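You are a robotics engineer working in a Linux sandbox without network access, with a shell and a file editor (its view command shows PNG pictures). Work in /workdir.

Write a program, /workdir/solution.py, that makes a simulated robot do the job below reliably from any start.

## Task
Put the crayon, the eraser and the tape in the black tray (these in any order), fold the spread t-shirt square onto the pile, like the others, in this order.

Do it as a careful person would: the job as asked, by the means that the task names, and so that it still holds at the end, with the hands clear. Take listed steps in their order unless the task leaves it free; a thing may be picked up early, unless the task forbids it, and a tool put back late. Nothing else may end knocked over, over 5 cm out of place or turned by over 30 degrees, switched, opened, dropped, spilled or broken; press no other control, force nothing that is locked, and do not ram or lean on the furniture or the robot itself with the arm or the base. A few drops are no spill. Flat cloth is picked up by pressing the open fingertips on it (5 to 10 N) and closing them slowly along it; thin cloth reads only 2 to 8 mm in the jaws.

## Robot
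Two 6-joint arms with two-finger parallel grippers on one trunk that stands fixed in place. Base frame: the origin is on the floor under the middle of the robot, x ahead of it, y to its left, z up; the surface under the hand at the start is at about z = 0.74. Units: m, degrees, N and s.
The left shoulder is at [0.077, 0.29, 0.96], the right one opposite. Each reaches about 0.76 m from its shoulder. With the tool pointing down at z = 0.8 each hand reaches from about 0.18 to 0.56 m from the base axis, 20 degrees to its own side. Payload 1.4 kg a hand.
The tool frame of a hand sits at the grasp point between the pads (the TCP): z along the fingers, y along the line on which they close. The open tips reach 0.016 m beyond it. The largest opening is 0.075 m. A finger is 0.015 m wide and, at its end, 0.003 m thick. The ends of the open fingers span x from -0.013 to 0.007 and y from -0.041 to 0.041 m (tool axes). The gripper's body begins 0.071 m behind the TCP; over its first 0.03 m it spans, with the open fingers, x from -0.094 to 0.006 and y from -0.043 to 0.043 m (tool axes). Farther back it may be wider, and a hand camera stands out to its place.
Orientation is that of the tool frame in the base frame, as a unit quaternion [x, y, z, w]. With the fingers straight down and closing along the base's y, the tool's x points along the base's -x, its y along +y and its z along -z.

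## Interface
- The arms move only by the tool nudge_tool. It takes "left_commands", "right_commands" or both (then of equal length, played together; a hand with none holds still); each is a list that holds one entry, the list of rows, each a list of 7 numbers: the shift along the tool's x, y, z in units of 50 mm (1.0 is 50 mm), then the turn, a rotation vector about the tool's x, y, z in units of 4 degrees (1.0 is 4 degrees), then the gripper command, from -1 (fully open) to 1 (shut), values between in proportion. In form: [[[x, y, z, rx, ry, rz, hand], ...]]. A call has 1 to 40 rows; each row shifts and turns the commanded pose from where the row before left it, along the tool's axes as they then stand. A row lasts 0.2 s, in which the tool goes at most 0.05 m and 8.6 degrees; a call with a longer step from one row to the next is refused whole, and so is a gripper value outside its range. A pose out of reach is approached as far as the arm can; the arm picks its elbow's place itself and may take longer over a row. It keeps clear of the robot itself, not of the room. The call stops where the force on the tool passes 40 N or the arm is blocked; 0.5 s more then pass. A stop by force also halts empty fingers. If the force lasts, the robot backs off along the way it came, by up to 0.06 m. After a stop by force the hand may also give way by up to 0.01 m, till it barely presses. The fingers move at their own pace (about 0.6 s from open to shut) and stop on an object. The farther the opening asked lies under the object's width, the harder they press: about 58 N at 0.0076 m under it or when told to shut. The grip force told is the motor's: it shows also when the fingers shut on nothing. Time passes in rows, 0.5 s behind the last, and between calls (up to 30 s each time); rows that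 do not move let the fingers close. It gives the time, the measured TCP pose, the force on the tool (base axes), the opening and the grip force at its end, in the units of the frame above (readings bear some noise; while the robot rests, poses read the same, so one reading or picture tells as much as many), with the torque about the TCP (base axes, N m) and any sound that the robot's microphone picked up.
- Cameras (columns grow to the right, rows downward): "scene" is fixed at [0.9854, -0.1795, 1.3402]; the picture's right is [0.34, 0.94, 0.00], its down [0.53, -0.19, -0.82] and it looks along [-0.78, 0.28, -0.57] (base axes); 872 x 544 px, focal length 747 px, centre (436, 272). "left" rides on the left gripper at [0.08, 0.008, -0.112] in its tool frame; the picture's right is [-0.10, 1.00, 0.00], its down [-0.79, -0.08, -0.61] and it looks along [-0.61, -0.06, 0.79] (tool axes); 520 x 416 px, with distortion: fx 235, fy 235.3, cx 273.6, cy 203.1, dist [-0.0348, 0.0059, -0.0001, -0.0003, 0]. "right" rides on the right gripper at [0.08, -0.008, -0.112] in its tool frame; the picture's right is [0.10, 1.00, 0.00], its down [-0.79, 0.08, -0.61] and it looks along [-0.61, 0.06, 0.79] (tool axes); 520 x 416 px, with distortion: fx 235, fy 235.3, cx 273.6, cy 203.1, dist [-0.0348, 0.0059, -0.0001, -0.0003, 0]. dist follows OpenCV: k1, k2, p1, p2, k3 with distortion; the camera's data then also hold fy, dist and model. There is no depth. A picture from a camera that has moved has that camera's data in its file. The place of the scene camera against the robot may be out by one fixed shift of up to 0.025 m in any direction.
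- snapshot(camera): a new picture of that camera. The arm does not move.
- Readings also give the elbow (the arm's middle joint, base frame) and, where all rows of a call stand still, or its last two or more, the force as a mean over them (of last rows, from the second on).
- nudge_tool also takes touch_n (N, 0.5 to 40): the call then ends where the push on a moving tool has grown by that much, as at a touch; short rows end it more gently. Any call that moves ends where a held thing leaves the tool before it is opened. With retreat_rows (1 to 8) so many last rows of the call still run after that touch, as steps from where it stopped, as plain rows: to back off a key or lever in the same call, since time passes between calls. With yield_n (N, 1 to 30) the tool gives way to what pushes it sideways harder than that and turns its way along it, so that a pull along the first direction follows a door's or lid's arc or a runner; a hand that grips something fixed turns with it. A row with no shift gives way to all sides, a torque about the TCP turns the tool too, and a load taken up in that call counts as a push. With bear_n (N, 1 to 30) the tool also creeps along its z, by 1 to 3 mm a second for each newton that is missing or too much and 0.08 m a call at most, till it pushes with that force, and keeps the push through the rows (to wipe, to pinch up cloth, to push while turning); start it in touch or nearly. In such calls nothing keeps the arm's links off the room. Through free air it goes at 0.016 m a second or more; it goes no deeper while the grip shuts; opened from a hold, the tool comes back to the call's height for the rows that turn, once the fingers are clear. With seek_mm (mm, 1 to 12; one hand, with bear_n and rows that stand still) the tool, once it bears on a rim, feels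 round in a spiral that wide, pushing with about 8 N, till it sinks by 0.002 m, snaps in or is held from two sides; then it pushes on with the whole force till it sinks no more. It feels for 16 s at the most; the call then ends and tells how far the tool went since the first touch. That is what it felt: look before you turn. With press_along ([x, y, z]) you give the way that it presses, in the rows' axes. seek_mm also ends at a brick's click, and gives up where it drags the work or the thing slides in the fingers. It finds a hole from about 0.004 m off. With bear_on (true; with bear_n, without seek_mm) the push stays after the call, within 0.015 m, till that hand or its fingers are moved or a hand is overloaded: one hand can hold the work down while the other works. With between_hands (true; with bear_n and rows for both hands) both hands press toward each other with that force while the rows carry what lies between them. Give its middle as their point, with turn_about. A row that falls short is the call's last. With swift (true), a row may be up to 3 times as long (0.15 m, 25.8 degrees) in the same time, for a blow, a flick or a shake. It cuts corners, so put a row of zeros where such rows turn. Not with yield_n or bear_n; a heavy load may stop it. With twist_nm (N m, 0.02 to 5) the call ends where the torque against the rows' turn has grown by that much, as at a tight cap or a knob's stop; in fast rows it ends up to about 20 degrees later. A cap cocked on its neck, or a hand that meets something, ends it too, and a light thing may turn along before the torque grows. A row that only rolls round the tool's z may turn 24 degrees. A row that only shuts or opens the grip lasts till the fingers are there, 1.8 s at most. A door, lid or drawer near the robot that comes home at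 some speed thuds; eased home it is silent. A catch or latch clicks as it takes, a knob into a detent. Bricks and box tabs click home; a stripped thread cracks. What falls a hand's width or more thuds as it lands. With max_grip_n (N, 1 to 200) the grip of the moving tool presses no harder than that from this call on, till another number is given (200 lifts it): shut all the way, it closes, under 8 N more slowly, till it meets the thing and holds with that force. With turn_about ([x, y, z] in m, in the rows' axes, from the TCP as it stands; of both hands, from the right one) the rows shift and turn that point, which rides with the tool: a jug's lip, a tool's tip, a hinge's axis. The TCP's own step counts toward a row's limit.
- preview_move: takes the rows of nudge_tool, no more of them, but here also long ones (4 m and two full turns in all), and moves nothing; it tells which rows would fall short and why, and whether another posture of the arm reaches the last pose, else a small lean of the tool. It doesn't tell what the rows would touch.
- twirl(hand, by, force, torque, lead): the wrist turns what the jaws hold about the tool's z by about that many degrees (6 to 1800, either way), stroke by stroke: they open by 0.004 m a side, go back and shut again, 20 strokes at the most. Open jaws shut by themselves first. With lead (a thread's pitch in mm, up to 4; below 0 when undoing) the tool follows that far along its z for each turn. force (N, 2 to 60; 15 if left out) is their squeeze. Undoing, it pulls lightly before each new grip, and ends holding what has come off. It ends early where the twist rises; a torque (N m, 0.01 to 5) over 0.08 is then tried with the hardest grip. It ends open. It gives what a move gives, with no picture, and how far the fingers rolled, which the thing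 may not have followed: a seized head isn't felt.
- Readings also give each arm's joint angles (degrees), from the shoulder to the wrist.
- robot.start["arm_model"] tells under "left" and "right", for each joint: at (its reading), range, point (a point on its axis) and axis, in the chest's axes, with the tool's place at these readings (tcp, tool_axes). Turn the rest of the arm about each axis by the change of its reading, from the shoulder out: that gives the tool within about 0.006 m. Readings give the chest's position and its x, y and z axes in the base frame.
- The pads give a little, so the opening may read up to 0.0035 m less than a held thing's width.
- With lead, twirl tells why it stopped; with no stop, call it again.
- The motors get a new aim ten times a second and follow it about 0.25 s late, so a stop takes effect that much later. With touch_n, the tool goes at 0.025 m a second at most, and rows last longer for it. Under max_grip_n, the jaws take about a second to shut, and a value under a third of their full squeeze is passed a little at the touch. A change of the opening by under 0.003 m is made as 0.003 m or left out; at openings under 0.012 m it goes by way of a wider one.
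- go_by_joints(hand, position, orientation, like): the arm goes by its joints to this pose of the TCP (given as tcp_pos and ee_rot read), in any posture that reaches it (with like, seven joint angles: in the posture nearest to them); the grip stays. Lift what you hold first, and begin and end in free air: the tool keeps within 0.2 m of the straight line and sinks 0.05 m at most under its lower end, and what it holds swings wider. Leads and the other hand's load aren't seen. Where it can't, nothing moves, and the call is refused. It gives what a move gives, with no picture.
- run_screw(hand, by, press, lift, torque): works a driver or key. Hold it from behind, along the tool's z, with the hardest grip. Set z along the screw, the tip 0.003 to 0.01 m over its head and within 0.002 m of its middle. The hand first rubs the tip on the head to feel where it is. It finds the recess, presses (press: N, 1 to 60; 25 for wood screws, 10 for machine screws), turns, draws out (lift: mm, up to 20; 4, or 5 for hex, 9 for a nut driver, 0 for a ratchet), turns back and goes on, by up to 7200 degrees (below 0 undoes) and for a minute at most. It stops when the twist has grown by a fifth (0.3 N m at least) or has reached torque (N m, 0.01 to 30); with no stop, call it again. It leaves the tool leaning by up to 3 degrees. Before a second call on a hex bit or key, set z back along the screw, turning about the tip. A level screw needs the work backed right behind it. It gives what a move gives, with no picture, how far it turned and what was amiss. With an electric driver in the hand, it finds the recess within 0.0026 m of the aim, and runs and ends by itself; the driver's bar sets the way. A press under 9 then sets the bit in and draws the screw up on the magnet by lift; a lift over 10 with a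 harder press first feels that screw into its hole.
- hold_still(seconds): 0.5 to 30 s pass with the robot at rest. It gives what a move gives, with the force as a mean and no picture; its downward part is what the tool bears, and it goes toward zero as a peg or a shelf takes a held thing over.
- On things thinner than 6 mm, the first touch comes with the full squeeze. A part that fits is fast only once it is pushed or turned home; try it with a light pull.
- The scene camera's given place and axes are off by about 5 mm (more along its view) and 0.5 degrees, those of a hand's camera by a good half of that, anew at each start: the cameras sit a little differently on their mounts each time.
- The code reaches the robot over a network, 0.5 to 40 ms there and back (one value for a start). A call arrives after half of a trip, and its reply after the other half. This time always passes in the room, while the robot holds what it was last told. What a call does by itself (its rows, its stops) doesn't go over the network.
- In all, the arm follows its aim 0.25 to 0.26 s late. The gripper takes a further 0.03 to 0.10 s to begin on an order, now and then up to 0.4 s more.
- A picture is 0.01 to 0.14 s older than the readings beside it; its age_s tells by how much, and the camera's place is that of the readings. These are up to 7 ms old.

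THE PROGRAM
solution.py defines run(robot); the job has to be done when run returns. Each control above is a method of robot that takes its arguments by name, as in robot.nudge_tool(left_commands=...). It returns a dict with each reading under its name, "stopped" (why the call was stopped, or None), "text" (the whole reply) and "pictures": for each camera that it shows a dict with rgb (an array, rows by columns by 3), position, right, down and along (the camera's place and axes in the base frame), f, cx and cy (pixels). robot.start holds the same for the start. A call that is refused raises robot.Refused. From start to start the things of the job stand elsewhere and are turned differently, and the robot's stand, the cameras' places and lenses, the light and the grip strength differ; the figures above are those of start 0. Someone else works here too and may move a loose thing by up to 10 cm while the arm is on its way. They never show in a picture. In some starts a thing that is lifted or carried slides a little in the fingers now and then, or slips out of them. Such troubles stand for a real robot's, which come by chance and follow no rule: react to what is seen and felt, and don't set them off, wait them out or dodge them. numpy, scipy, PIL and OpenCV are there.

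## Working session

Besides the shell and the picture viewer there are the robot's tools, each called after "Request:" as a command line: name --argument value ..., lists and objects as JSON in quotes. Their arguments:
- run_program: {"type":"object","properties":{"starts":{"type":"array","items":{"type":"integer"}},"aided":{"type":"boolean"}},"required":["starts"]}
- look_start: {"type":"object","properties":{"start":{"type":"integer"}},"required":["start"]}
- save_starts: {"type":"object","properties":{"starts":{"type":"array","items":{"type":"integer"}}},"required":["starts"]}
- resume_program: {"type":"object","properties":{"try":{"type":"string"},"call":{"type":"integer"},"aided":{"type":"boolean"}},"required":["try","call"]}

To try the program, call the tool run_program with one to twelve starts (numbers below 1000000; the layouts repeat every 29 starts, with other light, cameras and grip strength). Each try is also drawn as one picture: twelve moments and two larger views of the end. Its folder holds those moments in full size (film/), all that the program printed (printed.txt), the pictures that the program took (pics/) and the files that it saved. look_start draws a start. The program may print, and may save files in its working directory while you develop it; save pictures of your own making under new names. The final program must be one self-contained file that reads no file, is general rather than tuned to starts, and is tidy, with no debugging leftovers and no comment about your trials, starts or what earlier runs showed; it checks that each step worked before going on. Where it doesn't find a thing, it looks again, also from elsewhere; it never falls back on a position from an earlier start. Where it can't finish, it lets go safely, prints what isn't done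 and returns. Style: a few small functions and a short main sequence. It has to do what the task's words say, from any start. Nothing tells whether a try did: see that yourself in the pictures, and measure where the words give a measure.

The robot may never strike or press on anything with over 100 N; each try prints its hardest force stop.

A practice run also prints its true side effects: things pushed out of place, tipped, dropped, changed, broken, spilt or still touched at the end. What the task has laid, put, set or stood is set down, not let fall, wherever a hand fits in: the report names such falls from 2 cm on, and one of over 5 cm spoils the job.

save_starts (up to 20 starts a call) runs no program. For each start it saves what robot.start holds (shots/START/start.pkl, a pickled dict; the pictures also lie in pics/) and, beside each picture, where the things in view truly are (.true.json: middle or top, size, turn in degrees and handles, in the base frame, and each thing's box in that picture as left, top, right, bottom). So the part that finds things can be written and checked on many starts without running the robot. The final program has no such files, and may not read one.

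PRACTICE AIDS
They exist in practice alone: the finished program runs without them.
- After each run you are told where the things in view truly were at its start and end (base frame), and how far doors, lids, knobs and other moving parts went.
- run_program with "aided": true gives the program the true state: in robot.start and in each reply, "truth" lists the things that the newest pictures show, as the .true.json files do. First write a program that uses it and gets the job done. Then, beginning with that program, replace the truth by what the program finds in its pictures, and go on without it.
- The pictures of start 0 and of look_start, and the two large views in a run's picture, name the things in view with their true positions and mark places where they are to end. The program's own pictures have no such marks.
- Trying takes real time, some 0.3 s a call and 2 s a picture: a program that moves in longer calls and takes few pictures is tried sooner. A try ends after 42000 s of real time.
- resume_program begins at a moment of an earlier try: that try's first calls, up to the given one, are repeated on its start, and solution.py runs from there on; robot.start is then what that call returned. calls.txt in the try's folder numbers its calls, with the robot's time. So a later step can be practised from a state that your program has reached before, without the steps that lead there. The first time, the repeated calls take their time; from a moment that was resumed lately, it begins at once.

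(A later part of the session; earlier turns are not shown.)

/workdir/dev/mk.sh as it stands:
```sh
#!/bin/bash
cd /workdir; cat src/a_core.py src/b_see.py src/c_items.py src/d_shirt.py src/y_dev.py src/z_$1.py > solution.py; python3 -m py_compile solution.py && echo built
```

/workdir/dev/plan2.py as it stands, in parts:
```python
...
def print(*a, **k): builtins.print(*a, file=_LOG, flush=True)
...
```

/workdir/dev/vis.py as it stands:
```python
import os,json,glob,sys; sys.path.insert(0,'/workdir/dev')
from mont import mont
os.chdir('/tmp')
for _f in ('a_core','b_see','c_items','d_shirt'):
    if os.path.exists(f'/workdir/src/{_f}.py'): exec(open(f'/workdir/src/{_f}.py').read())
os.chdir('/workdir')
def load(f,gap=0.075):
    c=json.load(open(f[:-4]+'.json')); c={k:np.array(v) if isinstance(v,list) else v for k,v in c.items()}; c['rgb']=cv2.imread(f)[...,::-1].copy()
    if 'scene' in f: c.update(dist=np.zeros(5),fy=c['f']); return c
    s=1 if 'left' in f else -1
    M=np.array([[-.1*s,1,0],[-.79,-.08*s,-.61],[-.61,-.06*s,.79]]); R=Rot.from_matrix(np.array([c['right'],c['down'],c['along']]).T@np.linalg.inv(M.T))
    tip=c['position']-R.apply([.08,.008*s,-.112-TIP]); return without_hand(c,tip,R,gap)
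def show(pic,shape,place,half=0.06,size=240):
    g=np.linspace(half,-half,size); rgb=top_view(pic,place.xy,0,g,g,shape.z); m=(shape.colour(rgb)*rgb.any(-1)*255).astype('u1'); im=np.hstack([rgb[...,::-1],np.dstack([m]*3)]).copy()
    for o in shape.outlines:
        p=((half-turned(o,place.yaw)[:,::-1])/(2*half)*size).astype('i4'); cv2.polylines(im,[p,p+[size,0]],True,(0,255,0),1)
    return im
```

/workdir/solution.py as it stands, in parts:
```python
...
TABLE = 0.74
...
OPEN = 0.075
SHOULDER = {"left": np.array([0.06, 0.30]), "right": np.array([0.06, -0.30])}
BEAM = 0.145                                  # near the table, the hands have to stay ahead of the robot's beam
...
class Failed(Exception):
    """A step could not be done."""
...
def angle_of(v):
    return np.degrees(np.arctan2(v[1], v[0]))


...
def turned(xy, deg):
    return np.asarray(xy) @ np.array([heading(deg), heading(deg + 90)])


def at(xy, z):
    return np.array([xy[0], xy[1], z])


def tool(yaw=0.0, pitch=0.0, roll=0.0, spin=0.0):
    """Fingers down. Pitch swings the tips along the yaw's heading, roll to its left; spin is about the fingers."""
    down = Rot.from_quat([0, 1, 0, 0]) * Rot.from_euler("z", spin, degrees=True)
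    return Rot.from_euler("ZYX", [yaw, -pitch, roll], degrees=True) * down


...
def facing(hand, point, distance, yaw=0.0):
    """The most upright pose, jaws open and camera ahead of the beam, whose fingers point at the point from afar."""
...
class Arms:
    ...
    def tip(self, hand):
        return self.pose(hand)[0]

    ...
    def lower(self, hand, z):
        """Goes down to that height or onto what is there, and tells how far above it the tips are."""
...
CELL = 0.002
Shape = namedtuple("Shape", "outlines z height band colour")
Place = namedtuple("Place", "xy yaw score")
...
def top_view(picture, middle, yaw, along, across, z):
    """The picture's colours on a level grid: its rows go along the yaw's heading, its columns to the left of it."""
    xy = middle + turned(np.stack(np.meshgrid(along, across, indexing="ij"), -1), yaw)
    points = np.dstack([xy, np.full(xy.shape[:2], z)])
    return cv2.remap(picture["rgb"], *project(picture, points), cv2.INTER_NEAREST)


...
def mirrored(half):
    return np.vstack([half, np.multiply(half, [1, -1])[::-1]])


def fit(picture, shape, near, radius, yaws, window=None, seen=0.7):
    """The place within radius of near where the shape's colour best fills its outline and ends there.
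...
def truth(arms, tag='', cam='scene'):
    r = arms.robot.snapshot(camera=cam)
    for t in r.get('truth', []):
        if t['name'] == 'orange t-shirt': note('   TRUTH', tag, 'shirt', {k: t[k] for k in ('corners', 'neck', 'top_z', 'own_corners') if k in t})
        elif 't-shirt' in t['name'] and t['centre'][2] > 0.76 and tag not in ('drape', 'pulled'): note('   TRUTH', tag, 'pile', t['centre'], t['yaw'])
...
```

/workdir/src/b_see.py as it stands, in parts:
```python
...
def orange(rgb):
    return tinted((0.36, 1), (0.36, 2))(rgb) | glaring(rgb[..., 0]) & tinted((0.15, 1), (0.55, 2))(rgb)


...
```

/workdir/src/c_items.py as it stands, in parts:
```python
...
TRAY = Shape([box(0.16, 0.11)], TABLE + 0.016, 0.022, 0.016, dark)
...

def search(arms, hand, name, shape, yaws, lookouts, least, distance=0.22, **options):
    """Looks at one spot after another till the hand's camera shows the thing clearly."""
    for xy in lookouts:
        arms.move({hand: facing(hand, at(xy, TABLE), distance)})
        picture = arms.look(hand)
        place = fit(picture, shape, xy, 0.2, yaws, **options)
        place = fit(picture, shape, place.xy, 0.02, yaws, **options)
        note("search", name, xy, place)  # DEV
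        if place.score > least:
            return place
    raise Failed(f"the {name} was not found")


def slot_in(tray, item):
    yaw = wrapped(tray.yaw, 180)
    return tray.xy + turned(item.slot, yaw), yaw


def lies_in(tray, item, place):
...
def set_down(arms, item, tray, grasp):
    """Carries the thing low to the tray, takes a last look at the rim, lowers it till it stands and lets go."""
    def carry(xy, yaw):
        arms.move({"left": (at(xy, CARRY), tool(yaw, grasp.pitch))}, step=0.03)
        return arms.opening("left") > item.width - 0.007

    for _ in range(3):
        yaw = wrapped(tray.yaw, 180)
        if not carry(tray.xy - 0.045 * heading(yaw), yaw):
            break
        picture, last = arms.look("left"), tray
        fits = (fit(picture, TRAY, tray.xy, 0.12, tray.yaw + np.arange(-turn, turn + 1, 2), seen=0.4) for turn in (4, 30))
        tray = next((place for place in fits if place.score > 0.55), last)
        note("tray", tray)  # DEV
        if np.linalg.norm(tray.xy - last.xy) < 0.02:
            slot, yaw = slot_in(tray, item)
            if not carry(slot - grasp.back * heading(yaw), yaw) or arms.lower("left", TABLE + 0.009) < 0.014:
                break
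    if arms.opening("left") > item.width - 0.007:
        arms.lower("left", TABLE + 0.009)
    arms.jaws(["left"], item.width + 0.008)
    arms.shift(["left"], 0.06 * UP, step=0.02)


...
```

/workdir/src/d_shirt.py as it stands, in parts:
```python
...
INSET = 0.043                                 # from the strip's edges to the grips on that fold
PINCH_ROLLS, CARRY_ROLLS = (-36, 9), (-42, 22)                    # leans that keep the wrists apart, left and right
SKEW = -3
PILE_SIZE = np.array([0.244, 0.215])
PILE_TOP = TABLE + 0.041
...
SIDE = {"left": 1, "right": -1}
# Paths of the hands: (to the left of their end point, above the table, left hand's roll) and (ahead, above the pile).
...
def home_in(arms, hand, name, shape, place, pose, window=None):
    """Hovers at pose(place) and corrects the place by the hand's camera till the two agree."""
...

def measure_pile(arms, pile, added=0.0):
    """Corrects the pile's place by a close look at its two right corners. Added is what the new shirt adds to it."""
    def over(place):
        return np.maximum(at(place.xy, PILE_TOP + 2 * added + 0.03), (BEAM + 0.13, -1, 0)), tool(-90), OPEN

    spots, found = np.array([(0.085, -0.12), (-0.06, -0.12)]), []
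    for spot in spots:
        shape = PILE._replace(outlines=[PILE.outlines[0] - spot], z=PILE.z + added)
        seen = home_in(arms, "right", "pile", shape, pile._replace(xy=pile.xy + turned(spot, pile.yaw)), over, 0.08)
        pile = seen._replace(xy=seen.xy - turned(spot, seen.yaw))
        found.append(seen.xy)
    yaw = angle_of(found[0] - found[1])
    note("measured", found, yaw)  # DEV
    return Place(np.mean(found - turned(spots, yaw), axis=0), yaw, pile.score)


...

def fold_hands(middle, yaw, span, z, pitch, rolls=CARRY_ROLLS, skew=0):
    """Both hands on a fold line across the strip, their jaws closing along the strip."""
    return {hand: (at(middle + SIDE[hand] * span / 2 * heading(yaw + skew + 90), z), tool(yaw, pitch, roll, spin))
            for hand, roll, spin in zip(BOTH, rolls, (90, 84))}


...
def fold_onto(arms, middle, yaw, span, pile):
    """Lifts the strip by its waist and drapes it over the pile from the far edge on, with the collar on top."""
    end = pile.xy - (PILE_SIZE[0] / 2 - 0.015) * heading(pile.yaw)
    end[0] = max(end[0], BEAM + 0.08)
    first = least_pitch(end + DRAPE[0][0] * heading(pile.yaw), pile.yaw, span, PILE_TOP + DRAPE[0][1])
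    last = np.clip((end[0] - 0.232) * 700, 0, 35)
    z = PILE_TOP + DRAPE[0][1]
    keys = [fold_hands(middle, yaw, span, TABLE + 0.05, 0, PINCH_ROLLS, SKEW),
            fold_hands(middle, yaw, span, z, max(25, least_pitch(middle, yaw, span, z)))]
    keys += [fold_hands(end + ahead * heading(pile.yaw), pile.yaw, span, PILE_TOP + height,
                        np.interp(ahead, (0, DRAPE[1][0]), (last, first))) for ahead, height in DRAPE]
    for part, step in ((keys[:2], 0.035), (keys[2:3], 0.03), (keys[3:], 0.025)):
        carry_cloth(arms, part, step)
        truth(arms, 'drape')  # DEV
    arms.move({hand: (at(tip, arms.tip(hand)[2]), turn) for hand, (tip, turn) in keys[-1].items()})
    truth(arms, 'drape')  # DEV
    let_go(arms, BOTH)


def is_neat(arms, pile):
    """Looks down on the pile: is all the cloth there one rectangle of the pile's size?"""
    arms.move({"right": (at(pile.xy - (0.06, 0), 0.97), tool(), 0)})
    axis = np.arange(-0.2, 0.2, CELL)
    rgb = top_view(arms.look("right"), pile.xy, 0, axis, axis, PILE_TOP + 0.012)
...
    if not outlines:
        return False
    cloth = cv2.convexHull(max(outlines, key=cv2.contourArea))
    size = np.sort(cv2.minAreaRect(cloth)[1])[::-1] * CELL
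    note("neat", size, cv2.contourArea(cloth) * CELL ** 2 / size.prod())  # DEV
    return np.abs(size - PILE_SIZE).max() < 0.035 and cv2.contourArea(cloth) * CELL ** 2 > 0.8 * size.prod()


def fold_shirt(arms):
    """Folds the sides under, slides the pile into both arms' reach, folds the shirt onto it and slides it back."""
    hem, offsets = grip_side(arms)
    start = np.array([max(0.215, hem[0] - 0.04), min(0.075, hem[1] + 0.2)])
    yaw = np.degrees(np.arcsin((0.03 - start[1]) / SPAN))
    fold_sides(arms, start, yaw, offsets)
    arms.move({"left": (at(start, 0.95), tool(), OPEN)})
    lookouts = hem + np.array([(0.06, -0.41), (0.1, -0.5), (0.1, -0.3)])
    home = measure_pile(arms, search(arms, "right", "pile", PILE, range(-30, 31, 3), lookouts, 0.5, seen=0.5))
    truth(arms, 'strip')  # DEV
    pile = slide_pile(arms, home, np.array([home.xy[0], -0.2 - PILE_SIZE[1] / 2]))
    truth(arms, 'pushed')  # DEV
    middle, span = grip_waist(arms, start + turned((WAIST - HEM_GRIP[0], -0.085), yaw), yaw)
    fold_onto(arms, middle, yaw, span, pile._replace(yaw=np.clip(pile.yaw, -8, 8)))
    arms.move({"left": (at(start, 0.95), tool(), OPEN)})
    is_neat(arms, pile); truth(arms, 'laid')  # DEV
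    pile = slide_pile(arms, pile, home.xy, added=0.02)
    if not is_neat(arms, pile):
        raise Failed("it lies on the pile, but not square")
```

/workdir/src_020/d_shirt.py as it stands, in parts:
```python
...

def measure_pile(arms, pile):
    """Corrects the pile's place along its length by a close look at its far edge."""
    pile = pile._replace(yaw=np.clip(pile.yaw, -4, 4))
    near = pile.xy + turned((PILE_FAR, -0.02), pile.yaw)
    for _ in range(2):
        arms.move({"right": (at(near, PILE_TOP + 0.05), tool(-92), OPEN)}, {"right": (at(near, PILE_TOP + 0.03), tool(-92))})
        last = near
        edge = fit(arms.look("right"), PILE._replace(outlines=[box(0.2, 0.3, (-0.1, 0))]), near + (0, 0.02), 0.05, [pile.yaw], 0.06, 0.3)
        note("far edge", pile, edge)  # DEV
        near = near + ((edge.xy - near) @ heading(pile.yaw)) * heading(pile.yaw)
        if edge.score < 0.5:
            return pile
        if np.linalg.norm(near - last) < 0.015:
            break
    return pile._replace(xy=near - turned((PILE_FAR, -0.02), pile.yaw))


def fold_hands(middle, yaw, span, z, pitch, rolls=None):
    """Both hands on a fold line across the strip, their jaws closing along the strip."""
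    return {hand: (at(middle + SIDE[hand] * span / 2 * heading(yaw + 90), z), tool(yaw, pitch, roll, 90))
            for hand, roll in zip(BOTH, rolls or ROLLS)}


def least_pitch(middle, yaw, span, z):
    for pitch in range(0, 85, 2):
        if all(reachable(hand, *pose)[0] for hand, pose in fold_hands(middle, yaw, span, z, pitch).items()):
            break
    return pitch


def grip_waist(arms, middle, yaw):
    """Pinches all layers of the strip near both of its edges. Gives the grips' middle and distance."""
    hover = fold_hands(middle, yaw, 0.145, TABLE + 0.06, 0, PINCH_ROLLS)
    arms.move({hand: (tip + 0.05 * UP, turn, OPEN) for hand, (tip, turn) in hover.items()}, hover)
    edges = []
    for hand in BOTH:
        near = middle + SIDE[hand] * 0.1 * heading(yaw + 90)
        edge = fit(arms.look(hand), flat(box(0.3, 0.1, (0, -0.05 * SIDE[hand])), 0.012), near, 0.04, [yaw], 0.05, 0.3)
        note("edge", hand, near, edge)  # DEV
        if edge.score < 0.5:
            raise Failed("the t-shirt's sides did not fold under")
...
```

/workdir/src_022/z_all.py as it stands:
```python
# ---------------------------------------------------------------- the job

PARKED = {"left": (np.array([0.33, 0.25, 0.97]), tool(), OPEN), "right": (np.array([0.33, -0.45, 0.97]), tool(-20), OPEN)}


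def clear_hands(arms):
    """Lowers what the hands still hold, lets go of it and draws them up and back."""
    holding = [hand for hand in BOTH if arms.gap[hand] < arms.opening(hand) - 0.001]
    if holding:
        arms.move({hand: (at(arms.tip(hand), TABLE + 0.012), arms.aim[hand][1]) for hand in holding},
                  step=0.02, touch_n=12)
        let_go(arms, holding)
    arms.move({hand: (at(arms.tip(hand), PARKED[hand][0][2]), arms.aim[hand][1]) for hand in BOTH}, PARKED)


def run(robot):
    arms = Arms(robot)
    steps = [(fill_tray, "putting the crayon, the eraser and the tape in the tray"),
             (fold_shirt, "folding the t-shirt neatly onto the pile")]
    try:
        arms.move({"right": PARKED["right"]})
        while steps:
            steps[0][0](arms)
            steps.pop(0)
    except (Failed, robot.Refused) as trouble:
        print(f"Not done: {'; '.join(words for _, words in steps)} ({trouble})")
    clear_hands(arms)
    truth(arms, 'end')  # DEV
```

View /workdir/dev/m1.png

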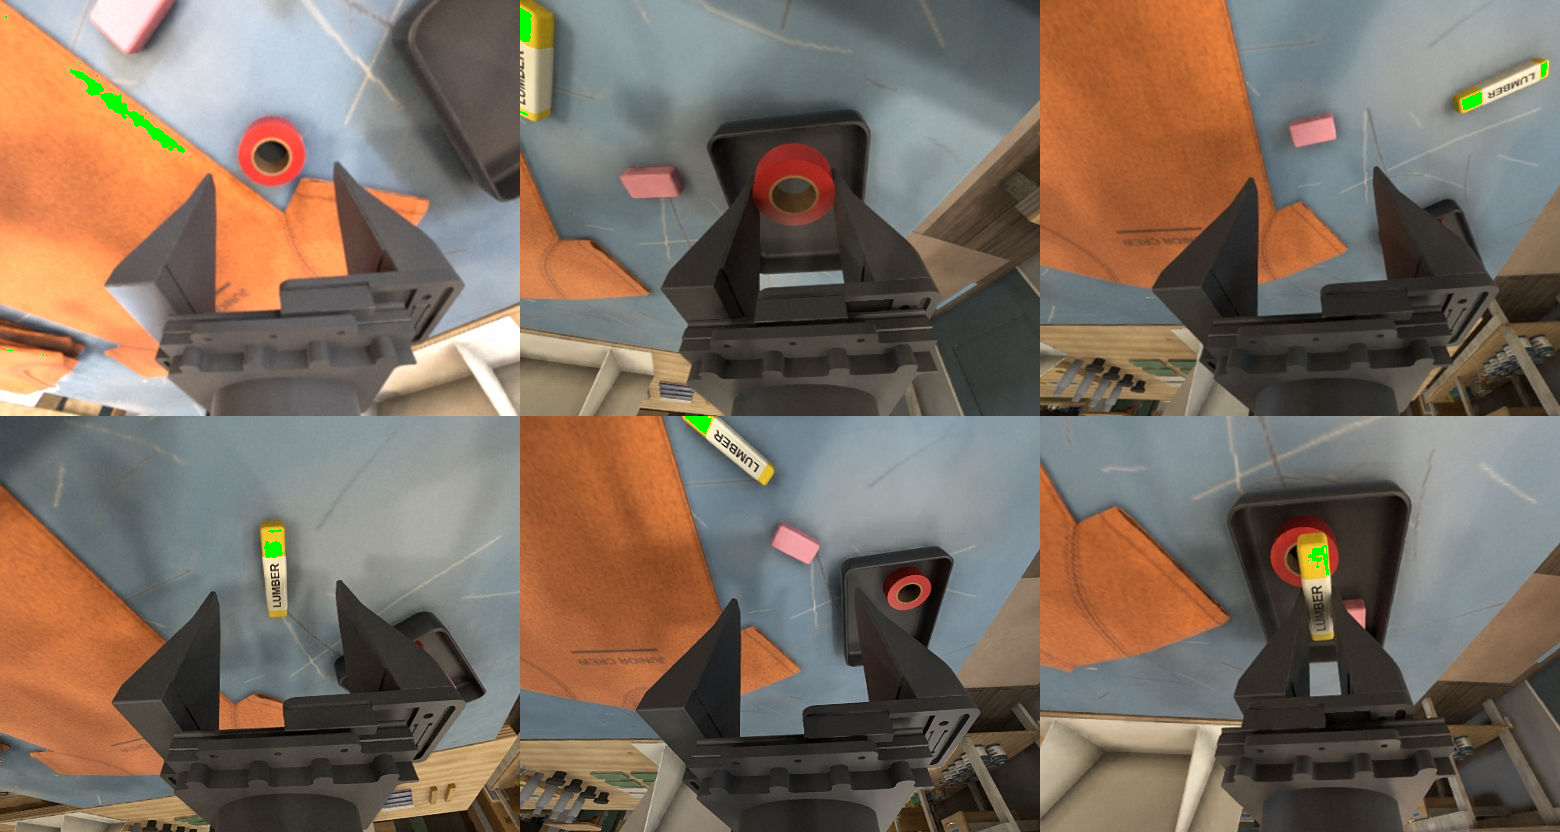

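```bash
cd /workdir; sed -i 's/tinted((0.15, 1), (0.55, 2))(rgb)/tinted((0.22, 1), (0.28, 2))(rgb)/' src/b_see.py; for s in 10 12; do echo == $s; grep -v '^ t=' runs/023_start$s/log.txt | grep -A100 'search pile' | grep -v 'TRUTH.*shirt' | sed 's/Place(xy=array//g; s/score=\(0\...\)[0-9]*/\1/g' | cut -c1-200; done; cat dev/meas.py; cat dev/end.py
```

```text
== 10
search pile [ 0.378 -0.486] ([ 0.43 , -0.498]), yaw=-3.0, 0.70)
home in pile ([ 0.5086, -0.6223]), yaw=-3.0, 0.70) ([ 0.5226, -0.6083]), yaw=0.0, 0.92)
home in pile ([ 0.3776, -0.6083]), yaw=0.0, 0.92) ([ 0.3736, -0.6123]), yaw=1.0, 0.92)
measured [array([ 0.5226, -0.6083]), array([ 0.3736, -0.6123])] 1.5377723846974531
   TRUTH strip pile [0.432, -0.486, 0.771] -89.0
   NOTE stopped in row 1 (right hand): the force on the tool changed by as much as was asked; the commanded pose now lies on the row's line, as far along as the tool got
   TRUTH slid pile [0.432, -0.486, 0.771] -89.0
home in pile ([ 0.5206, -0.6083]), yaw=1.5377723846974531, 0.92) ([ 0.5206, -0.6103]), yaw=-2.462227615302547, 0.91)
home in pile ([ 0.3757, -0.6041]), yaw=-2.462227615302547, 0.91) ([ 0.3737, -0.6121]), yaw=0.5377723846974529, 0.94)
measured [array([ 0.5206, -0.6103]), array([ 0.3737, -0.6121])] 0.6907528354078436
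   NOTE stopped in row 6 (right hand): the force on the tool changed by as much as was asked; the commanded pose now lies on the row's line, as far along as the tool got
   NOTE stopped in row 2 (right hand): the force on the tool changed by as much as was asked; the commanded pose now lies on the row's line, as far along as the tool got
   TRUTH slid pile [0.424, -0.299, 0.771] -85.0
home in pile ([ 0.5183, -0.4283]), yaw=0, score=0) ([ 0.5243, -0.4123]), yaw=1.0, 0.91)
home in pile ([ 0.3794, -0.4148]), yaw=1.0, 0.91) ([ 0.3754, -0.4268]), yaw=3.0, 0.94)
measured [array([ 0.5243, -0.4123]), array([ 0.3754, -0.4268])] 5.570737984500821
   TRUTH pushed pile [0.424, -0.299, 0.771] -85.0
edge left [0.4874 0.0679] ([0.5114, 0.0719]), yaw=-6.049430138303458, 0.96)
edge right [ 0.4663 -0.131 ] ([ 0.4583, -0.129 ]), yaw=-6.049430138303458, 0.97)
neat [0.2433 0.2416] 0.8705455745854416
   TRUTH laid pile [0.424, -0.298, 0.771] -85.0
   NOTE stopped in row 6 (right hand): the force on the tool changed by as much as was asked; the commanded pose now lies on the row's line, as far along as the tool got
   NOTE stopped in row 2 (right hand): the force on the tool changed by as much as was asked; the commanded pose now lies on the row's line, as far along as the tool got
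   TRUTH slid pile [0.427, -0.488, 0.771] -88.0
home in pile ([ 0.5193, -0.6098]), yaw=0, score=0) ([ 0.4693, -0.6498]), yaw=-10.0, 0.62)
home in pile ([ 0.4693, -0.6498]), yaw=-10.0, 0.62) ([ 0.4773, -0.6418]), yaw=-10.0, 0.70)
home in pile ([ 0.3345, -0.6166]), yaw=-10.0, 0.70) ([ 0.3525, -0.6226]), yaw=-4.0, 0.74)
measured [array([ 0.4773, -0.6418]), array([ 0.3525, -0.6226])] -8.736935659833705
neat [0.2415 0.2381] 0.8804760488976232
   TRUTH end pile [0.427, -0.488, 0.771] -88.0
== 12
search pile [ 0.322 -0.606] ([ 0.384, -0.596]), yaw=0.0, 0.67)
home in pile ([ 0.469, -0.716]), yaw=0.0, 0.67) ([ 0.473, -0.712]), yaw=1.0, 0.91)
home in pile ([ 0.328 , -0.7145]), yaw=1.0, 0.91) ([ 0.324 , -0.7145]), yaw=2.0, 0.94)
measured [array([ 0.473, -0.712]), array([ 0.324 , -0.7145])] 0.9731556175418781
   TRUTH strip pile [0.382, -0.586, 0.771] -89.0
   NOTE stopped in row 6 (right hand): the force on the tool changed by as much as was asked; the commanded pose now lies on the row's line, as far along as the tool got
   NOTE stopped in row 2 (right hand): the force on the tool changed by as much as was asked; the commanded pose now lies on the row's line, as far along as the tool got
   TRUTH slid pile [0.396, -0.305, 0.771] -90.0
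home in pile ([ 0.4711, -0.4325]), yaw=0, score=0) ([ 0.4851, -0.4245]), yaw=0.0, 0.90)
home in pile ([ 0.3401, -0.4245]), yaw=0.0, 0.90) ([ 0.3401, -0.4265]), yaw=1.0, 0.94)
measured [array([ 0.4851, -0.4245]), array([ 0.3401, -0.4265])] 0.7902365024291884
   TRUTH pushed pile [0.396, -0.305, 0.771] -90.0
edge left [0.4297 0.0317] ([0.4237, 0.0277]), yaw=3.4908953904935163, 0.96)
edge right [ 0.4419 -0.1679] ([ 0.4799, -0.1599]), yaw=3.4908953904935163, 0.95)
neat [0.2374 0.2306] 0.8870462741989348
   TRUTH laid pile [0.396, -0.305, 0.771] -90.0
   NOTE stopped in row 6 (right hand): the force on the tool changed by as much as was asked; the commanded pose now lies on the row's line, as far along as the tool got
   NOTE stopped in row 1 (right hand): the force on the tool changed by as much as was asked; the commanded pose now lies on the row's line, as far along as the tool got
   TRUTH slid pile [0.372, -0.586, 0.771] -102.0
home in pile ([ 0.4706, -0.7122]), yaw=0, score=0) ([ 0.4746, -0.7422]), yaw=9.0, 0.75)
home in pile ([ 0.4746, -0.7422]), yaw=9.0, 0.75) ([ 0.4826, -0.7302]), yaw=19.0, 0.83)
home in pile ([ 0.3455, -0.7774]), yaw=19.0, 0.83) ([ 0.4215, -0.7374]), yaw=10.0, 0.50)
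home in pile ([ 0.4215, -0.7374]), yaw=10.0, 0.50) ([ 0.3895, -0.7454]), yaw=1.0, 0.56)
home in pile ([ 0.3895, -0.7454]), yaw=1.0, 0.56) ([ 0.3095, -0.7094]), yaw=-9.0, 0.80)
home in pile ([ 0.3095, -0.7094]), yaw=-9.0, 0.80) ([ 0.2795, -0.6934]), yaw=-15.0, 0.89)
   TRUTH end pile [0.372, -0.586, 0.771] -102.0
import re,ast,sys,glob,numpy as np
for run in sys.argv[1:]:
  for d in sorted(glob.glob(f'/workdir/runs/{run}_start*'),key=lambda d:int(d.split('start')[1])):
    P={};M=[];T=[];tips={};dr=None
    for l in open(d+'/log.txt'):
        m=re.match(r" t=\S+ (\w) n=(\d+) tip=\[(.*?)\]",l)
        if m: tips[m[1]]=np.array(m[3].split(),float)
        if 'TRUTH drape' in l: dr=dict(tips)
        m=re.match(r"   TRUTH (\w+) pile (\[.*\]) (.*)",l)
        if m: P.setdefault(m[1],[]).append(np.r_[ast.literal_eval(m[2])[:2],float(m[3])+90])
        if l.startswith('measured'): M.append(np.array([a.split(',') for a in re.findall(r"array\(\[(.*?)\]\)",l)],float))
        m=re.match(r"   TRUTH laid shirt (.*)",l)
        if m: S=ast.literal_eval(m[1])
    if not M: continue
    out='%2s'%d.split('start')[1]
    def rel(q,p):
        a=np.radians(p[2]); return ((q-p[:2])@np.array([[np.cos(a),-np.sin(a)],[np.sin(a),np.cos(a)]])*1000).round().astype(int).tolist()
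    for k,m in (('strip',M[0]),('pushed',M[1]),('end',M[-1])):
        if k in P: out+=f' {k} {rel(m,P[k][0])}'
    if 'pushed' in P and dr:
        p=P['pushed'][0]; C=np.array(S['corners'])[:,:2]; C=C[np.argsort(C[:,0])]
        out+=f" | at {p.round(3).tolist()} hand {rel((dr['l']+dr['r'])[:2]/2,p)} near {rel(C[:2].mean(0),p)} neck {rel(np.array(S['neck'][:2]),p)}"
        if 'laid' in P: out+=f" moved {((P['laid'][0]-p)*[1000,1000,1]).round().tolist()}"
    print(out)
# end.py RUN : top views of the last right-hand picture of each start, with the true pile box
exec(open('/workdir/dev/vis.py').read())
import re,ast
ims=[];lab=[]
for d in sorted(glob.glob(f'runs/{sys.argv[1]}_start*'),key=lambda d:int(d.split('start')[1])):
    L=open(d+'/log.txt').read(); m=re.findall(r"TRUTH laid shirt (.*)",L); p=re.findall(r"TRUTH (?:laid|pushed) pile (\[.*\]) (.*)",L)
    if not m or not p: continue
    t=ast.literal_eval(m[-1]); c=np.array(ast.literal_eval(p[-1][0]))[:2]; yaw=float(p[-1][1])+90
    rel=lambda q:(turned(np.array(q)[...,:2]-c,-yaw)*1000).round().astype(int)
    C=rel(t['corners']); C=C[np.argsort(C[:,0])]; C=np.vstack([C[:2][np.argsort(-C[:2,1])],C[2:][np.argsort(-C[2:,1])]])
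    print(d.split('start')[1],'nearL,nearR,farL,farR',C.tolist(),'neck',rel(t['neck']).tolist(),'own',rel(t['own_corners']).tolist(),'top',t['top_z'])
    f=sorted(glob.glob(d+'/pics/*right.png'))[-1]; pic=load(f); q=fit(pic,PILE._replace(z=.797),pic['position'][:2]+[.12,0],.1,[0],None,.3)
    g=np.linspace(.17,-.17,340); im=top_view(pic,q.xy,0,g,g,.797)[...,::-1].copy()
    cv2.polylines(im,[((.17-box(.244,.215)[:,::-1])*1000).astype('i4')],True,(0,255,0),1); ims.append(im); lab.append(d.split('start')[1])
mont(ims,min(6,len(ims)),320,'dev/m1.png',lab)
```

```bash
cd /workdir; cat dev/skew.py; python3 dev/skew.py 023 2>&1 | tail -30; python3 dev/end.py 023
```

```text
import re,ast,sys,glob,numpy as np
ang=lambda v:np.degrees(np.arctan2(v[1],v[0]))
rows=[]
for run in sys.argv[1:]:
  for d in sorted(glob.glob(f'/workdir/runs/{run}_start*'),key=lambda d:int(d.split('start')[1])):
    tips={};pin={};dr=[];S={}
    for l in open(d+'/log.txt'):
        m=re.match(r" t=\S+ (\w) n=(\d+) tip=\[(.*?)\]",l)
        if m:
            tips[m[1]]=np.array(m[3].split(),float)
            if 'bear_n' in l and 'pushed' in S: pin[m[1]]=tips[m[1]]
        m=re.match(r"   TRUTH (\w+) shirt (.*)",l)
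        if m:
            S[m[1]]=ast.literal_eval(m[2])
            if m[1]=='drape': dr.append((dict(tips),S['drape']))
    if 'laid' not in S or 'pushed' not in S or len(pin)<2: continue
    C=np.array(S['pushed']['corners'])[:,:2]; C=C[np.argsort(C[:,0])]; n=np.array(S['pushed']['neck'][:2]); a=C[:2].mean(0); b=C[2:].mean(0)
    ax=(n-a)/np.linalg.norm(n-a); lat=np.array([-ax[1],ax[0]]); pl,pr=pin['l'][:2],pin['r'][:2]
    skew=ang(pl-pr)-90-ang(ax)
    out='%s/%2s strip yaw %5.1f neck-farmid %3.0f len %3.0f | pinch skew %5.1f from neck %3.0f lat %3.0f span %3.0f |'%(run,d.split('start')[1],ang(ax),(n-b)@lat*1000,np.linalg.norm(n-a)*1000,skew,(n-(pl+pr)/2)@ax*1000,((pl+pr)/2-a)@lat*1000,np.linalg.norm(pl-pr)*1000)
    ys=[]
    for t,s in dr[:3]+[(dr[-1][0],S['laid'])]:
        h=(t['l']+t['r'])/2; e=(t['l']-t['r']); ys.append((np.array(s['neck'])-h)[:2]@e[:2]/np.linalg.norm(e[:2])*1000); 
    t=dr[1][0]; out+=' neck lat '+' '.join('%4.0f'%y for y in ys)+' dz hang %.0f'%((t['l'][2]-t['r'][2])*1000)
    t=dr[-1][0]; out+=' hands yaw %.1f'%(ang(t['l']-t['r'])-90)
    print(out); rows.append([skew,((pl+pr)/2-a)@lat*1000,(dr[1][0]['l'][2]-dr[1][0]['r'][2])*1000,ys[1],ys[-1]])
R=np.array(rows); print(np.corrcoef(R.T).round(2)); print(R.mean(0).round(1),R.std(0).round(1))
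023/ 5 strip yaw  -5.2 neck-farmid  29 len 474 | pinch skew  -3.8 from neck 240 lat  -9 span  87 | neck lat   28   23   22   19 dz hang 3 hands yaw -0.6
023/10 strip yaw  -5.9 neck-farmid  -9 len 470 | pinch skew  -3.7 from neck 245 lat  -3 span 100 | neck lat    0    2   -2  -13 dz hang 7 hands yaw 4.7
023/12 strip yaw   1.0 neck-farmid -13 len 473 | pinch skew  -0.7 from neck 245 lat  -5 span  93 | neck lat   -3   -5  -13  -13 dz hang 1 hands yaw 0.3
023/13 strip yaw  -4.7 neck-farmid  18 len 474 | pinch skew  -4.4 from neck 247 lat  -7 span  92 | neck lat   14    7   34   22 dz hang 2 hands yaw -1.8
023/14 strip yaw  -5.6 neck-farmid   5 len 473 | pinch skew  -5.4 from neck 238 lat  -3 span  99 | neck lat    6   -1    2    5 dz hang 4 hands yaw -0.2
023/17 strip yaw  -5.0 neck-farmid   1 len 472 | pinch skew  -2.1 from neck 249 lat   7 span 101 | neck lat   -3   -4    4   -4 dz hang 1 hands yaw -0.6
023/19 strip yaw  -8.4 neck-farmid -30 len 461 | pinch skew  -2.8 from neck 241 lat  18 span 108 | neck lat  -39  -31  -25  -29 dz hang 2 hands yaw 7.1
023/20 strip yaw  -6.1 neck-farmid  -8 len 472 | pinch skew  -3.8 from neck 242 lat  -2 span  96 | neck lat  -12  -10    5   -7 dz hang 5 hands yaw 0.3
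023/21 strip yaw  -4.4 neck-farmid   3 len 472 | pinch skew  -6.6 from neck 246 lat -10 span  93 | neck lat   17   12   23   21 dz hang -0 hands yaw -1.8
023/23 strip yaw  -5.3 neck-farmid   2 len 469 | pinch skew  -3.6 from neck 245 lat   1 span  94 | neck lat    7    9    7   -1 dz hang 2 hands yaw 2.6
023/24 strip yaw  -5.9 neck-farmid  -5 len 470 | pinch skew  -6.3 from neck 242 lat   1 span  98 | neck lat   -1   -1   -6   -0 dz hang 3 hands yaw 1.2
[[ 1.    0.36 -0.04 -0.35 -0.57]
 [ 0.36  1.   -0.06 -0.82 -0.78]
 [-0.04 -0.06  1.   -0.01 -0.24]
 [-0.35 -0.82 -0.01  1.    0.83]
 [-0.57 -0.78 -0.24  0.83  1.  ]]
[-3.9 -1.1  2.9 -0.1  0.1] [ 1.7  7.5  1.9 13.1 15.3]
5 nearL,nearR,farL,farR [[-118, 90], [-124, -101], [100, 105], [85, -115]] neck [102, 20] own [[101, 55], [80, -36], [51, -12], [35, -42]] top 0.821
10 nearL,nearR,farL,farR [[-112, 87], [-118, -96], [111, 102], [104, -113]] neck [121, -20] own [[92, 55], [77, -72], [48, -20], [67, -34]] top 0.821
12 nearL,nearR,farL,farR [[-108, 88], [-109, -95], [108, 120], [120, -95]] neck [126, -15] own [[105, 46], [83, -59], [58, 3], [95, 10]] top 0.824
13 nearL,nearR,farL,farR [[-145, 87], [-132, -86], [87, 119], [91, -83]] neck [103, 28] own [[61, 70], [47, -42], [32, 25], [33, -45]] top 0.821
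14 nearL,nearR,farL,farR [[-116, 89], [-109, -107], [107, 110], [108, -111]] neck [119, 1] own [[96, 53], [83, -25], [29, 10], [81, -10]] top 0.821
17 nearL,nearR,farL,farR [[-142, 72], [-121, -116], [87, 106], [107, -117]] neck [110, -3] own [[71, 63], [75, -50], [24, 6], [52, -38]] top 0.82
19 nearL,nearR,farL,farR [[-111, 96], [-105, -112], [101, 100], [143, -75]] neck [122, -30] own [[68, 52], [60, -53], [58, -4], [70, 12]] top 0.826
20 nearL,nearR,farL,farR [[-116, 91], [-127, -91], [110, 92], [96, -101]] neck [110, -9] own [[95, 43], [63, -34], [35, -2], [41, -61]] top 0.817
21 nearL,nearR,farL,farR [[-134, 96], [-130, -87], [94, 115], [101, -93]] neck [106, 24] own [[85, 58], [58, -70], [48, 1], [38, -17]] top 0.824
23 nearL,nearR,farL,farR [[-114, 90], [-115, -98], [108, 100], [106, -120]] neck [119, -9] own [[91, 65], [75, -38], [57, 28], [54, -44]] top 0.819
24 nearL,nearR,farL,farR [[-120, 84], [-122, -90], [104, 108], [106, -105]] neck [112, -5] own [[91, 75], [74, -33], [37, 0], [57, -37]] top 0.819
```

```bash
cd /workdir; cat > dev/e5.py <<'E'
import re,ast,sys,glob,numpy as np
for run in sys.argv[1:]:
  for d in sorted(glob.glob(f'/workdir/runs/{run}_start*'),key=lambda d:int(d.split('start')[1])):
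    S={};tips={};pin=None;off=None;col=None;Z=[];k=0
    for l in open(d+'/log.txt'):
        m=re.match(r" t=\S+ (\w) n=(\d+) tip=\[(.*?)\] err=\[(.*?)\].*op=(\S+)",l)
        if m:
            tips[m[1]]=np.array(m[3].split(),float)
            if 'bear_n' in l and m[1]=='r' and 'strip' not in S: pin=tips['r']; op=m[5]
            if off and m[1]=='r' and len(Z)<3: Z.append((tips['l'],tips['r']))
        if l.startswith('offsets'): off=[float(x) for x in re.findall(r"-?\d\.\d+",l)]
        if l.startswith('search collar'): col=np.array(re.search(r"array\(\[(.*?)\]",l)[1].split(','),float); cy=float(re.search(r"yaw=(\S+),",l)[1])
        m=re.match(r"   TRUTH (\w+) shirt (.*)",l)
        if m: S[m[1]]=ast.literal_eval(m[2])
    if 'strip' not in S: continue
    C=np.array(S['strip']['corners'])[:,:2]; C=C[np.argsort(C[:,0])]; n=np.array(S['strip']['neck'][:2]); a=C[:2].mean(0)
    ax=(C[2:].mean(0)-a); ax/=np.linalg.norm(ax); lat=np.array([-ax[1],ax[0]])
    n0=np.array(S['pulled']['neck'][:2]); O=np.array(S['pulled']['own_corners'])[:,:2]; la=O[3]-O[2]; la/=np.linalg.norm(la)
    f=np.sort((C[2:]-n)@lat)[::-1]*1000; h=np.sort((C[:2]-a)@lat)*1000
    print(run,'%2s'%d.split('start')[1],'far L,R',f.round(),'w %.0f'%(f[0]-f[1]),'hem w %.0f'%(h[1]-h[0]),'| pin lat %.0f along %.0f'%((pin[:2]-n0)@la*1000,(pin[:2]-n0)@[la[1],-la[0]]*1000),'op',op,'seen-true',((col-n0)*1000).round(),'off',np.round(np.array(off)*1000),'r z',[round(z[1][2]*1000-740) for z in Z], 'last r y-left edge %.0f'%((Z[-1][1][:2]-n)@lat*1000))
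E
python3 dev/e5.py 022 023
```

```text
022  1 far L,R [  82. -105.] w 187 hem w 213 | pin lat 90 along -28 op 0.0031 seen-true [-10.  -5.] off [4. 3.] r z [380, 216, 24] last r y-left edge 71
022  3 far L,R [ 92. -84.] w 177 hem w 201 | pin lat 108 along -30 op 0.0025 seen-true [20.  9.] off [ 2. 15.] r z [385, 239, 33] last r y-left edge 90
022  4 far L,R [  91. -103.] w 193 hem w 200 | pin lat 95 along -24 op 0.0027 seen-true [-2. -4.] off [0. 3.] r z [373, 215, 26] last r y-left edge 78
022  7 far L,R [ 91. -94.] w 185 hem w 209 | pin lat 103 along -24 op 0.0027 seen-true [14.  6.] off [5. 7.] r z [387, 220, 28] last r y-left edge 83
022  8 far L,R [ 94. -84.] w 179 hem w 210 | pin lat 98 along -26 op 0.0026 seen-true [-11.  -2.] off [2. 1.] r z [373, 215, 42] last r y-left edge 74
022 11 far L,R [  75. -104.] w 179 hem w 210 | pin lat 88 along -27 op 0.0027 seen-true [ -7. -11.] off [0. 2.] r z [374, 214, 26] last r y-left edge 66
022 15 far L,R [ 82. -97.] w 179 hem w 186 | pin lat 110 along -21 op 0.0027 seen-true [64.  8.] off [ 3. 16.] r z [387, 241, 33] last r y-left edge 81
022 16 far L,R [100. -59.] w 159 hem w 193 | pin lat 100 along -35 op 0.003 seen-true [-7.  1.] off [6. 1.] r z [375, 210, 19] last r y-left edge 87
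022 25 far L,R [  86. -115.] w 201 hem w 202 | pin lat 94 along -26 op 0.0027 seen-true [-29.  -6.] off [ 2. -5.] r z [359, 205, 11] last r y-left edge 70
022 27 far L,R [102. -92.] w 194 hem w 193 | pin lat 105 along -22 op 0.0027 seen-true [-12.   2.] off [1. 1.] r z [367, 213, 47] last r y-left edge 82
022 33 far L,R [ 88. -85.] w 173 hem w 200 | pin lat 99 along -20 op 0.0032 seen-true [-10.  -2.] off [0. 3.] r z [375, 214, 25] last r y-left edge 75
023  5 far L,R [  57. -114.] w 171 hem w 201 | pin lat 89 along -19 op 0.0033 seen-true [-4. -7.] off [-9.844e+03  9.000e+00] r z [382, 230, 26] last r y-left edge 69
023 10 far L,R [ 93. -75.] w 169 hem w 214 | pin lat 101 along -25 op 0.0032 seen-true [-3.  3.] off [-2.  4.] r z [379, 215, 46] last r y-left edge 76
023 12 far L,R [100. -74.] w 174 hem w 195 | pin lat 95 along -35 op 0.0029 seen-true [-4.  1.] off [7. 1.] r z [375, 209, 21] last r y-left edge 88
023 13 far L,R [ 58. -93.] w 151 hem w 198 | pin lat 82 along -22 op 0.0024 seen-true [-18.  -9.] off [0. 1.] r z [376, 214, 19] last r y-left edge 69
023 14 far L,R [  93. -104.] w 196 hem w 210 | pin lat 101 along -19 op 0.003 seen-true [-1.  0.] off [0. 4.] r z [372, 218, 23] last r y-left edge 81
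023 17 far L,R [ 90. -93.] w 183 hem w 221 | pin lat 94 along -30 op 0.0029 seen-true [10. -3.] off [3. 6.] r z [384, 220, 28] last r y-left edge 84
023 19 far L,R [102. -42.] w 144 hem w 228 | pin lat 109 along -31 op 0.0015 seen-true [-10.   8.] off [1. 4.] r z [373, 217, 19] last r y-left edge 113
023 20 far L,R [ 90. -73.] w 163 hem w 204 | pin lat 94 along -25 op 0.0027 seen-true [-11.  -4.] off [-0. -0.] r z [367, 209, 23] last r y-left edge 81
023 21 far L,R [ 92. -97.] w 189 hem w 214 | pin lat 94 along -25 op 0.0028 seen-true [-9. -4.] off [1. 2.] r z [372, 216, 20] last r y-left edge 83
023 23 far L,R [ 90. -95.] w 185 hem w 205 | pin lat 103 along -25 op 0.0031 seen-true [-2.  5.] off [2328.    3.] r z [375, 219, 20] last r y-left edge 86
023 24 far L,R [ 93. -82.] w 176 hem w 201 | pin lat 99 along -20 op 0.0031 seen-true [-14.   2.] off [ 1. -0.] r z [366, 213, 17] last r y-left edge 81
```

```bash
cd /workdir; cp -r src src_023; python3 - <<'E'
p='src/d_shirt.py'; s=open(p).read()
s=s.replace('''PINCH_ROLLS, CARRY_ROLLS = (-36, 9), (-42, 22)                    # leans that keep the wrists apart, left and right
SKEW = -3
''','''PINCH_ROLLS = (-36, 9)                        # leans that keep the wrists apart, left and right
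CARRY_ROLLS = (-42, 22)
SKEW = -3                                     # turns the line of these grips, so that the halves hang straight
''')
s=s.replace('''PILE = Shape([mirrored([(-0.112, 0.094), (-0.02, 0.106), (0.08, 0.106), (0.104, 0.09)])], PILE_TOP - 0.005, 0, 0.015, orange)
''','''PILE_OUTLINE = mirrored([(-0.112, 0.094), (-0.02, 0.106), (0.08, 0.106), (0.104, 0.09)])
PILE = Shape([PILE_OUTLINE], PILE_TOP - 0.005, 0, 0.015, orange)
''')
a=s.index('def measure_pile'); b=s.index('def fold_hands')
s=s[:a]+'''def measure_pile(arms, pile):
    """Corrects the pile's place by a close look at its two right corners."""
    def over(place):
        return np.maximum(at(place.xy, PILE_TOP + 0.03), (BEAM + 0.13, -1, 0)), tool(-90), OPEN

    spots, found = np.array([(0.085, -0.12), (-0.06, -0.12)]), []
    for spot in spots:
        shape = PILE._replace(outlines=[PILE_OUTLINE - spot])
        seen = home_in(arms, "right", "pile", shape, pile._replace(xy=pile.xy + turned(spot, pile.yaw)), over, 0.08)
        pile = seen._replace(xy=seen.xy - turned(spot, seen.yaw))
        found.append(seen.xy)
    yaw = angle_of(found[0] - found[1])
    note("measured", found, yaw)  # DEV
    return Place(np.mean(found - turned(spots, yaw), axis=0), yaw, pile.score)


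def survey_pile(arms, pile):
    """The finished pile's place, seen from above. It scores 1 if all its cloth is one rectangle of the right size."""
    arms.move({"right": (at(pile.xy - (0.06, 0), 0.97), tool(), 0)})
    axis = np.arange(-0.25, 0.25, CELL)
    rgb = top_view(arms.look("right"), pile.xy, 0, axis, axis, PILE_TOP + 0.012)
    outlines = cv2.findContours(orange(rgb).astype("u1"), cv2.RETR_EXTERNAL, cv2.CHAIN_APPROX_SIMPLE)[0]
    if not outlines:
        raise Failed("the pile was not found")
    cloth = cv2.convexHull(max(outlines, key=cv2.contourArea))
    middle, sides, _ = cv2.minAreaRect(cloth)
    size = np.sort(sides)[::-1] * CELL
    neat = np.abs(size - PILE_SIZE).max() < 0.035 and cv2.contourArea(cloth) > 0.8 * np.prod(sides)
    note("survey", pile.xy + axis[0] + CELL * np.flip(middle), size, cv2.contourArea(cloth) / np.prod(sides))  # DEV
    return Place(pile.xy + axis[0] + CELL * np.flip(middle), 0, float(neat))


def slide_pile(arms, pile, goal, locate, added=0.0):
    """Slides the pile sideways with the right hand's fingertips just off the table, and locates it anew.

    Added is what the new shirt adds to the pile's size.
    """
    def behind(xy, gap, z):
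        xy = xy - (0, way * (PILE_SIZE[1] / 2 + gap))
        outward = angle_of(xy - SHOULDER["right"])
        return {"right": (at(xy, z), tool(np.clip(-92 * way, outward - 112, outward + 112), 4 * way), OPEN)}

    above = PILE_TOP + 2 * added + 0.05
    for gap in added + np.array([0.029, 0.034, 0.039, 0.044]):
        way = np.sign(goal[1] - pile.xy[1])
        arms.move({"right": (at(pile.xy, above), tool())}, behind(pile.xy, gap, above))
        arms.move(behind(pile.xy, gap, TABLE + 0.045), step=0.02)
        arms.lower("right", TABLE - 0.005)
        z = arms.tip("right")[2] + 0.009
        if z < TABLE + 0.032:
            low = min(z, TABLE + 0.015)
            arms.move(behind(pile.xy, gap, z), behind(pile.xy, 0, z), behind(goal, -0.002, low), step=0.02)
            pile = Place(arms.tip("right")[:2] + (0, way * PILE_SIZE[1] / 2), 0, 0)
        arms.move(behind(pile.xy, gap, z), behind(pile.xy, gap, above), {"right": (at(pile.xy, above), tool())})
        truth(arms, 'slid')  # DEV
        pile = locate(arms, pile)
        if abs(goal[1] - pile.xy[1]) < 0.02 + added:
            return pile
    raise Failed("the pile could not be slid")


'''+s[b:]
a=s.index('def is_neat'); b=s.index('def fold_shirt')
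s=s[:a]+s[b:]
s=s.replace("np.array([home.xy[0], -0.2 - PILE_SIZE[1] / 2]))","np.array([home.xy[0], -0.2 - PILE_SIZE[1] / 2]), measure_pile)")
s=s.replace('''    is_neat(arms, pile); truth(arms, 'laid')  # DEV
    pile = slide_pile(arms, pile, home.xy, added=0.02)
    if not is_neat(arms, pile):
''','''    survey_pile(arms, pile); truth(arms, 'laid')  # DEV
    if not slide_pile(arms, pile, home.xy, survey_pile, added=0.02).score:
''')
s=s.replace("(PILE_SIZE[0] / 2 - 0.015)","(PILE_SIZE[0] / 2 - 0.018)")
open(p,'w').write(s)
p='src/c_items.py'; s=open(p).read()
a=s.index('def search'); b=s.index('def slot_in')
s=s[:a]+'''def search(arms, hand, name, shape, yaws, lookouts, least, distance=0.22, **options):
    """Looks at one spot after another till the hand's camera shows the thing clearly; else takes a fair match."""
    places = []
    for xy in lookouts:
        arms.move({hand: facing(hand, at(xy, TABLE), distance)})
        picture = arms.look(hand)
        rough = fit(picture, shape, xy, 0.2, yaws, **options)
        places.append(fit(picture, shape, rough.xy, 0.02, yaws, **options))
        note("search", name, xy, places[-1])  # DEV
        if places[-1].score > least:
            break
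    best = max(places, key=lambda place: place.score)
    if best.score < 0.7 * least:
        raise Failed(f"the {name} was not found")
    return best


'''+s[b:]
s=s.replace('''        fits = (fit(picture, TRAY, tray.xy, 0.12, tray.yaw + np.arange(-turn, turn + 1, 2), seen=0.4) for turn in (4, 30))
''','''        fits = (fit(picture, TRAY, tray.xy, 0.12, tray.yaw + np.arange(-by, by + 1, 2), seen=0.4) for by in (4, 30))
''')
open(p,'w').write(s)
p='src/z_all.py'; s=open(p).read()
s=s.replace('''PARKED = {"left": (np.array([0.33, 0.25, 0.97]), tool(), OPEN), "right": (np.array([0.33, -0.45, 0.97]), tool(-20), OPEN)}''','''PARKED = {"left": (np.array([0.33, 0.25, 0.97]), tool(), OPEN),
          "right": (np.array([0.33, -0.45, 0.97]), tool(-20), OPEN)}''')
open(p,'w').write(s)
E
cat > dev/final.sh <<'E'
#!/bin/bash
cd /workdir; python3 - <<'P'
parts=[open(f'src/{n}.py').read() for n in ('a_core','b_see','c_items','d_shirt','z_all')]
text='\n\n\n'.join('\n'.join(l for l in p.strip('\n').split('\n') if not l.endswith('# DEV')) for p in parts)+'\n'
open('solution.py','w').write(text)
print(len(text.split('\n')),'lines; long:',[i+1 for i,l in enumerate(text.split('\n')) if len(l)>120])
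P
python3 -m py_compile solution.py && grep -nE 'note\(|truth|trace\(|DEV' solution.py; python3 -m pyflakes solution.py 2>/dev/null
E
chmod +x dev/final.sh; cat dev/t10.py | head -50
cat > dev/e6.py <<'E'
exec(open('/workdir/dev/vis.py').read())
import re,ast
note=lambda *a:print(*a,end=' ')
class A:
    def move(s,*a): pass
    def look(s,h): return s.p
for d in sorted(glob.glob('runs/023_start*')):
    L=open(d+'/log.txt').read()
    if L.count('neat')<2: continue
    c=np.array(ast.literal_eval(re.findall(r"TRUTH end pile (\[.*\])",L)[-1]))[:2]
    a=A(); a.p=load(sorted(glob.glob(d+'/pics/*right.png'))[-1],0); pl=survey_pile(a,Place(a.p['position'][:2]+[.14,0],0,0)); print(d[-7:],((pl.xy-c)*1000).round(),pl.score)
E
python3 dev/e6.py
```

```text
import sys; sys.path.insert(0,'/workdir/dev')
from mock import *
CLS={33:(.244,-.12),26:(.194,-.07),9:(.294,-.22),22:(.244,-.27),7:(.194,-.22)}
for n,(hx,cy) in CLS.items():
    g={}; exec(open('/workdir/solution.py').read(),g); m=Mock(n); P=g['Place']
    def search(arms,hand,name,shape,yaws,lookouts,least,**k):
        arms.move({hand:g['facing'](hand,g['at'](lookouts[0],.74),.22)}); arms.look(hand)
        return P(np.array([.667,cy]),0,1) if name=="collar" else P(np.array([hx+.025,cy+.1]) if name!="pile" else np.array([hx+.138,cy-.316]),0,1)
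    g['search']=search; g['fit']=lambda pic,sh,near,*a,**k:P(near,np.median(a[1]),1); g['without_hand']=lambda *a:None; g['is_neat']=lambda *a:True
    m.st['left_opening']=.075
    pin=g['pinch']; g['pinch']=lambda a,h,xy,t,gap,th:pin(a,h,xy,t,gap,.001)
    g['run'](m); print(n,m.calls)
survey [ 0.41801436 -0.51543518] [0.24350961 0.23803336] 0.8821082075823693 start10 [ -9. -27.] 1.0
survey [ 0.2908 -0.5279] [0.24 0.22] 0.8851893939393939 start13 [-38.  -2.] 1.0
survey [ 0.3745 -0.4404] [0.232 0.222] 0.9243942218080149 start14 [-7. -4.] 1.0
survey [ 0.29964559 -0.58002769] [0.24736568 0.23358963] 0.8796502351539817 start17 [-18. -34.] 1.0
survey [ 0.37522467 -0.44298018] [0.2548658  0.22591382] 0.8926371635847244 start19 [ -3. -11.] 1.0
survey [ 0.31703484 -0.43988424] [0.24583998 0.2072527 ] 0.893368137231943 start20 [-23. -11.] 1.0
survey [ 0.36444478 -0.48466364] [0.24797054 0.23129054] 0.9074639953037443 start21 [-22.  -1.] 1.0
survey [ 0.32207339 -0.50142203] [0.24085912 0.22613861] 0.917537209668023 start23 [-10. -16.] 1.0
survey [ 0.31355657 -0.38482058] [0.23714896 0.21808147] 0.9127226430758065 start24 [-19.  -3.] 1.0
survey [ 0.3592 -0.4552] [0.228 0.22 ] 0.9053827751196172 _start5 [-28. -16.] 1.0
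```

```bash
cd /workdir; sed -i 's/if abs(goal\[1\] - pile.xy\[1\]) < 0.02 + added:/if abs(goal[1] - pile.xy[1]) < 0.02 + 1.5 * added:/' src/d_shirt.py; sed -i "s/g\['is_neat'\]=lambda \*a:True/g['survey_pile']=lambda a,p:p._replace(score=1); g['fill_tray']=lambda a:0/" dev/t10.py; dev/final.sh; python3 dev/t10.py 2>&1 | tail -20
```

```text
752 lines; long: []
33 43
26 43
9 43
22 43
7 43
```

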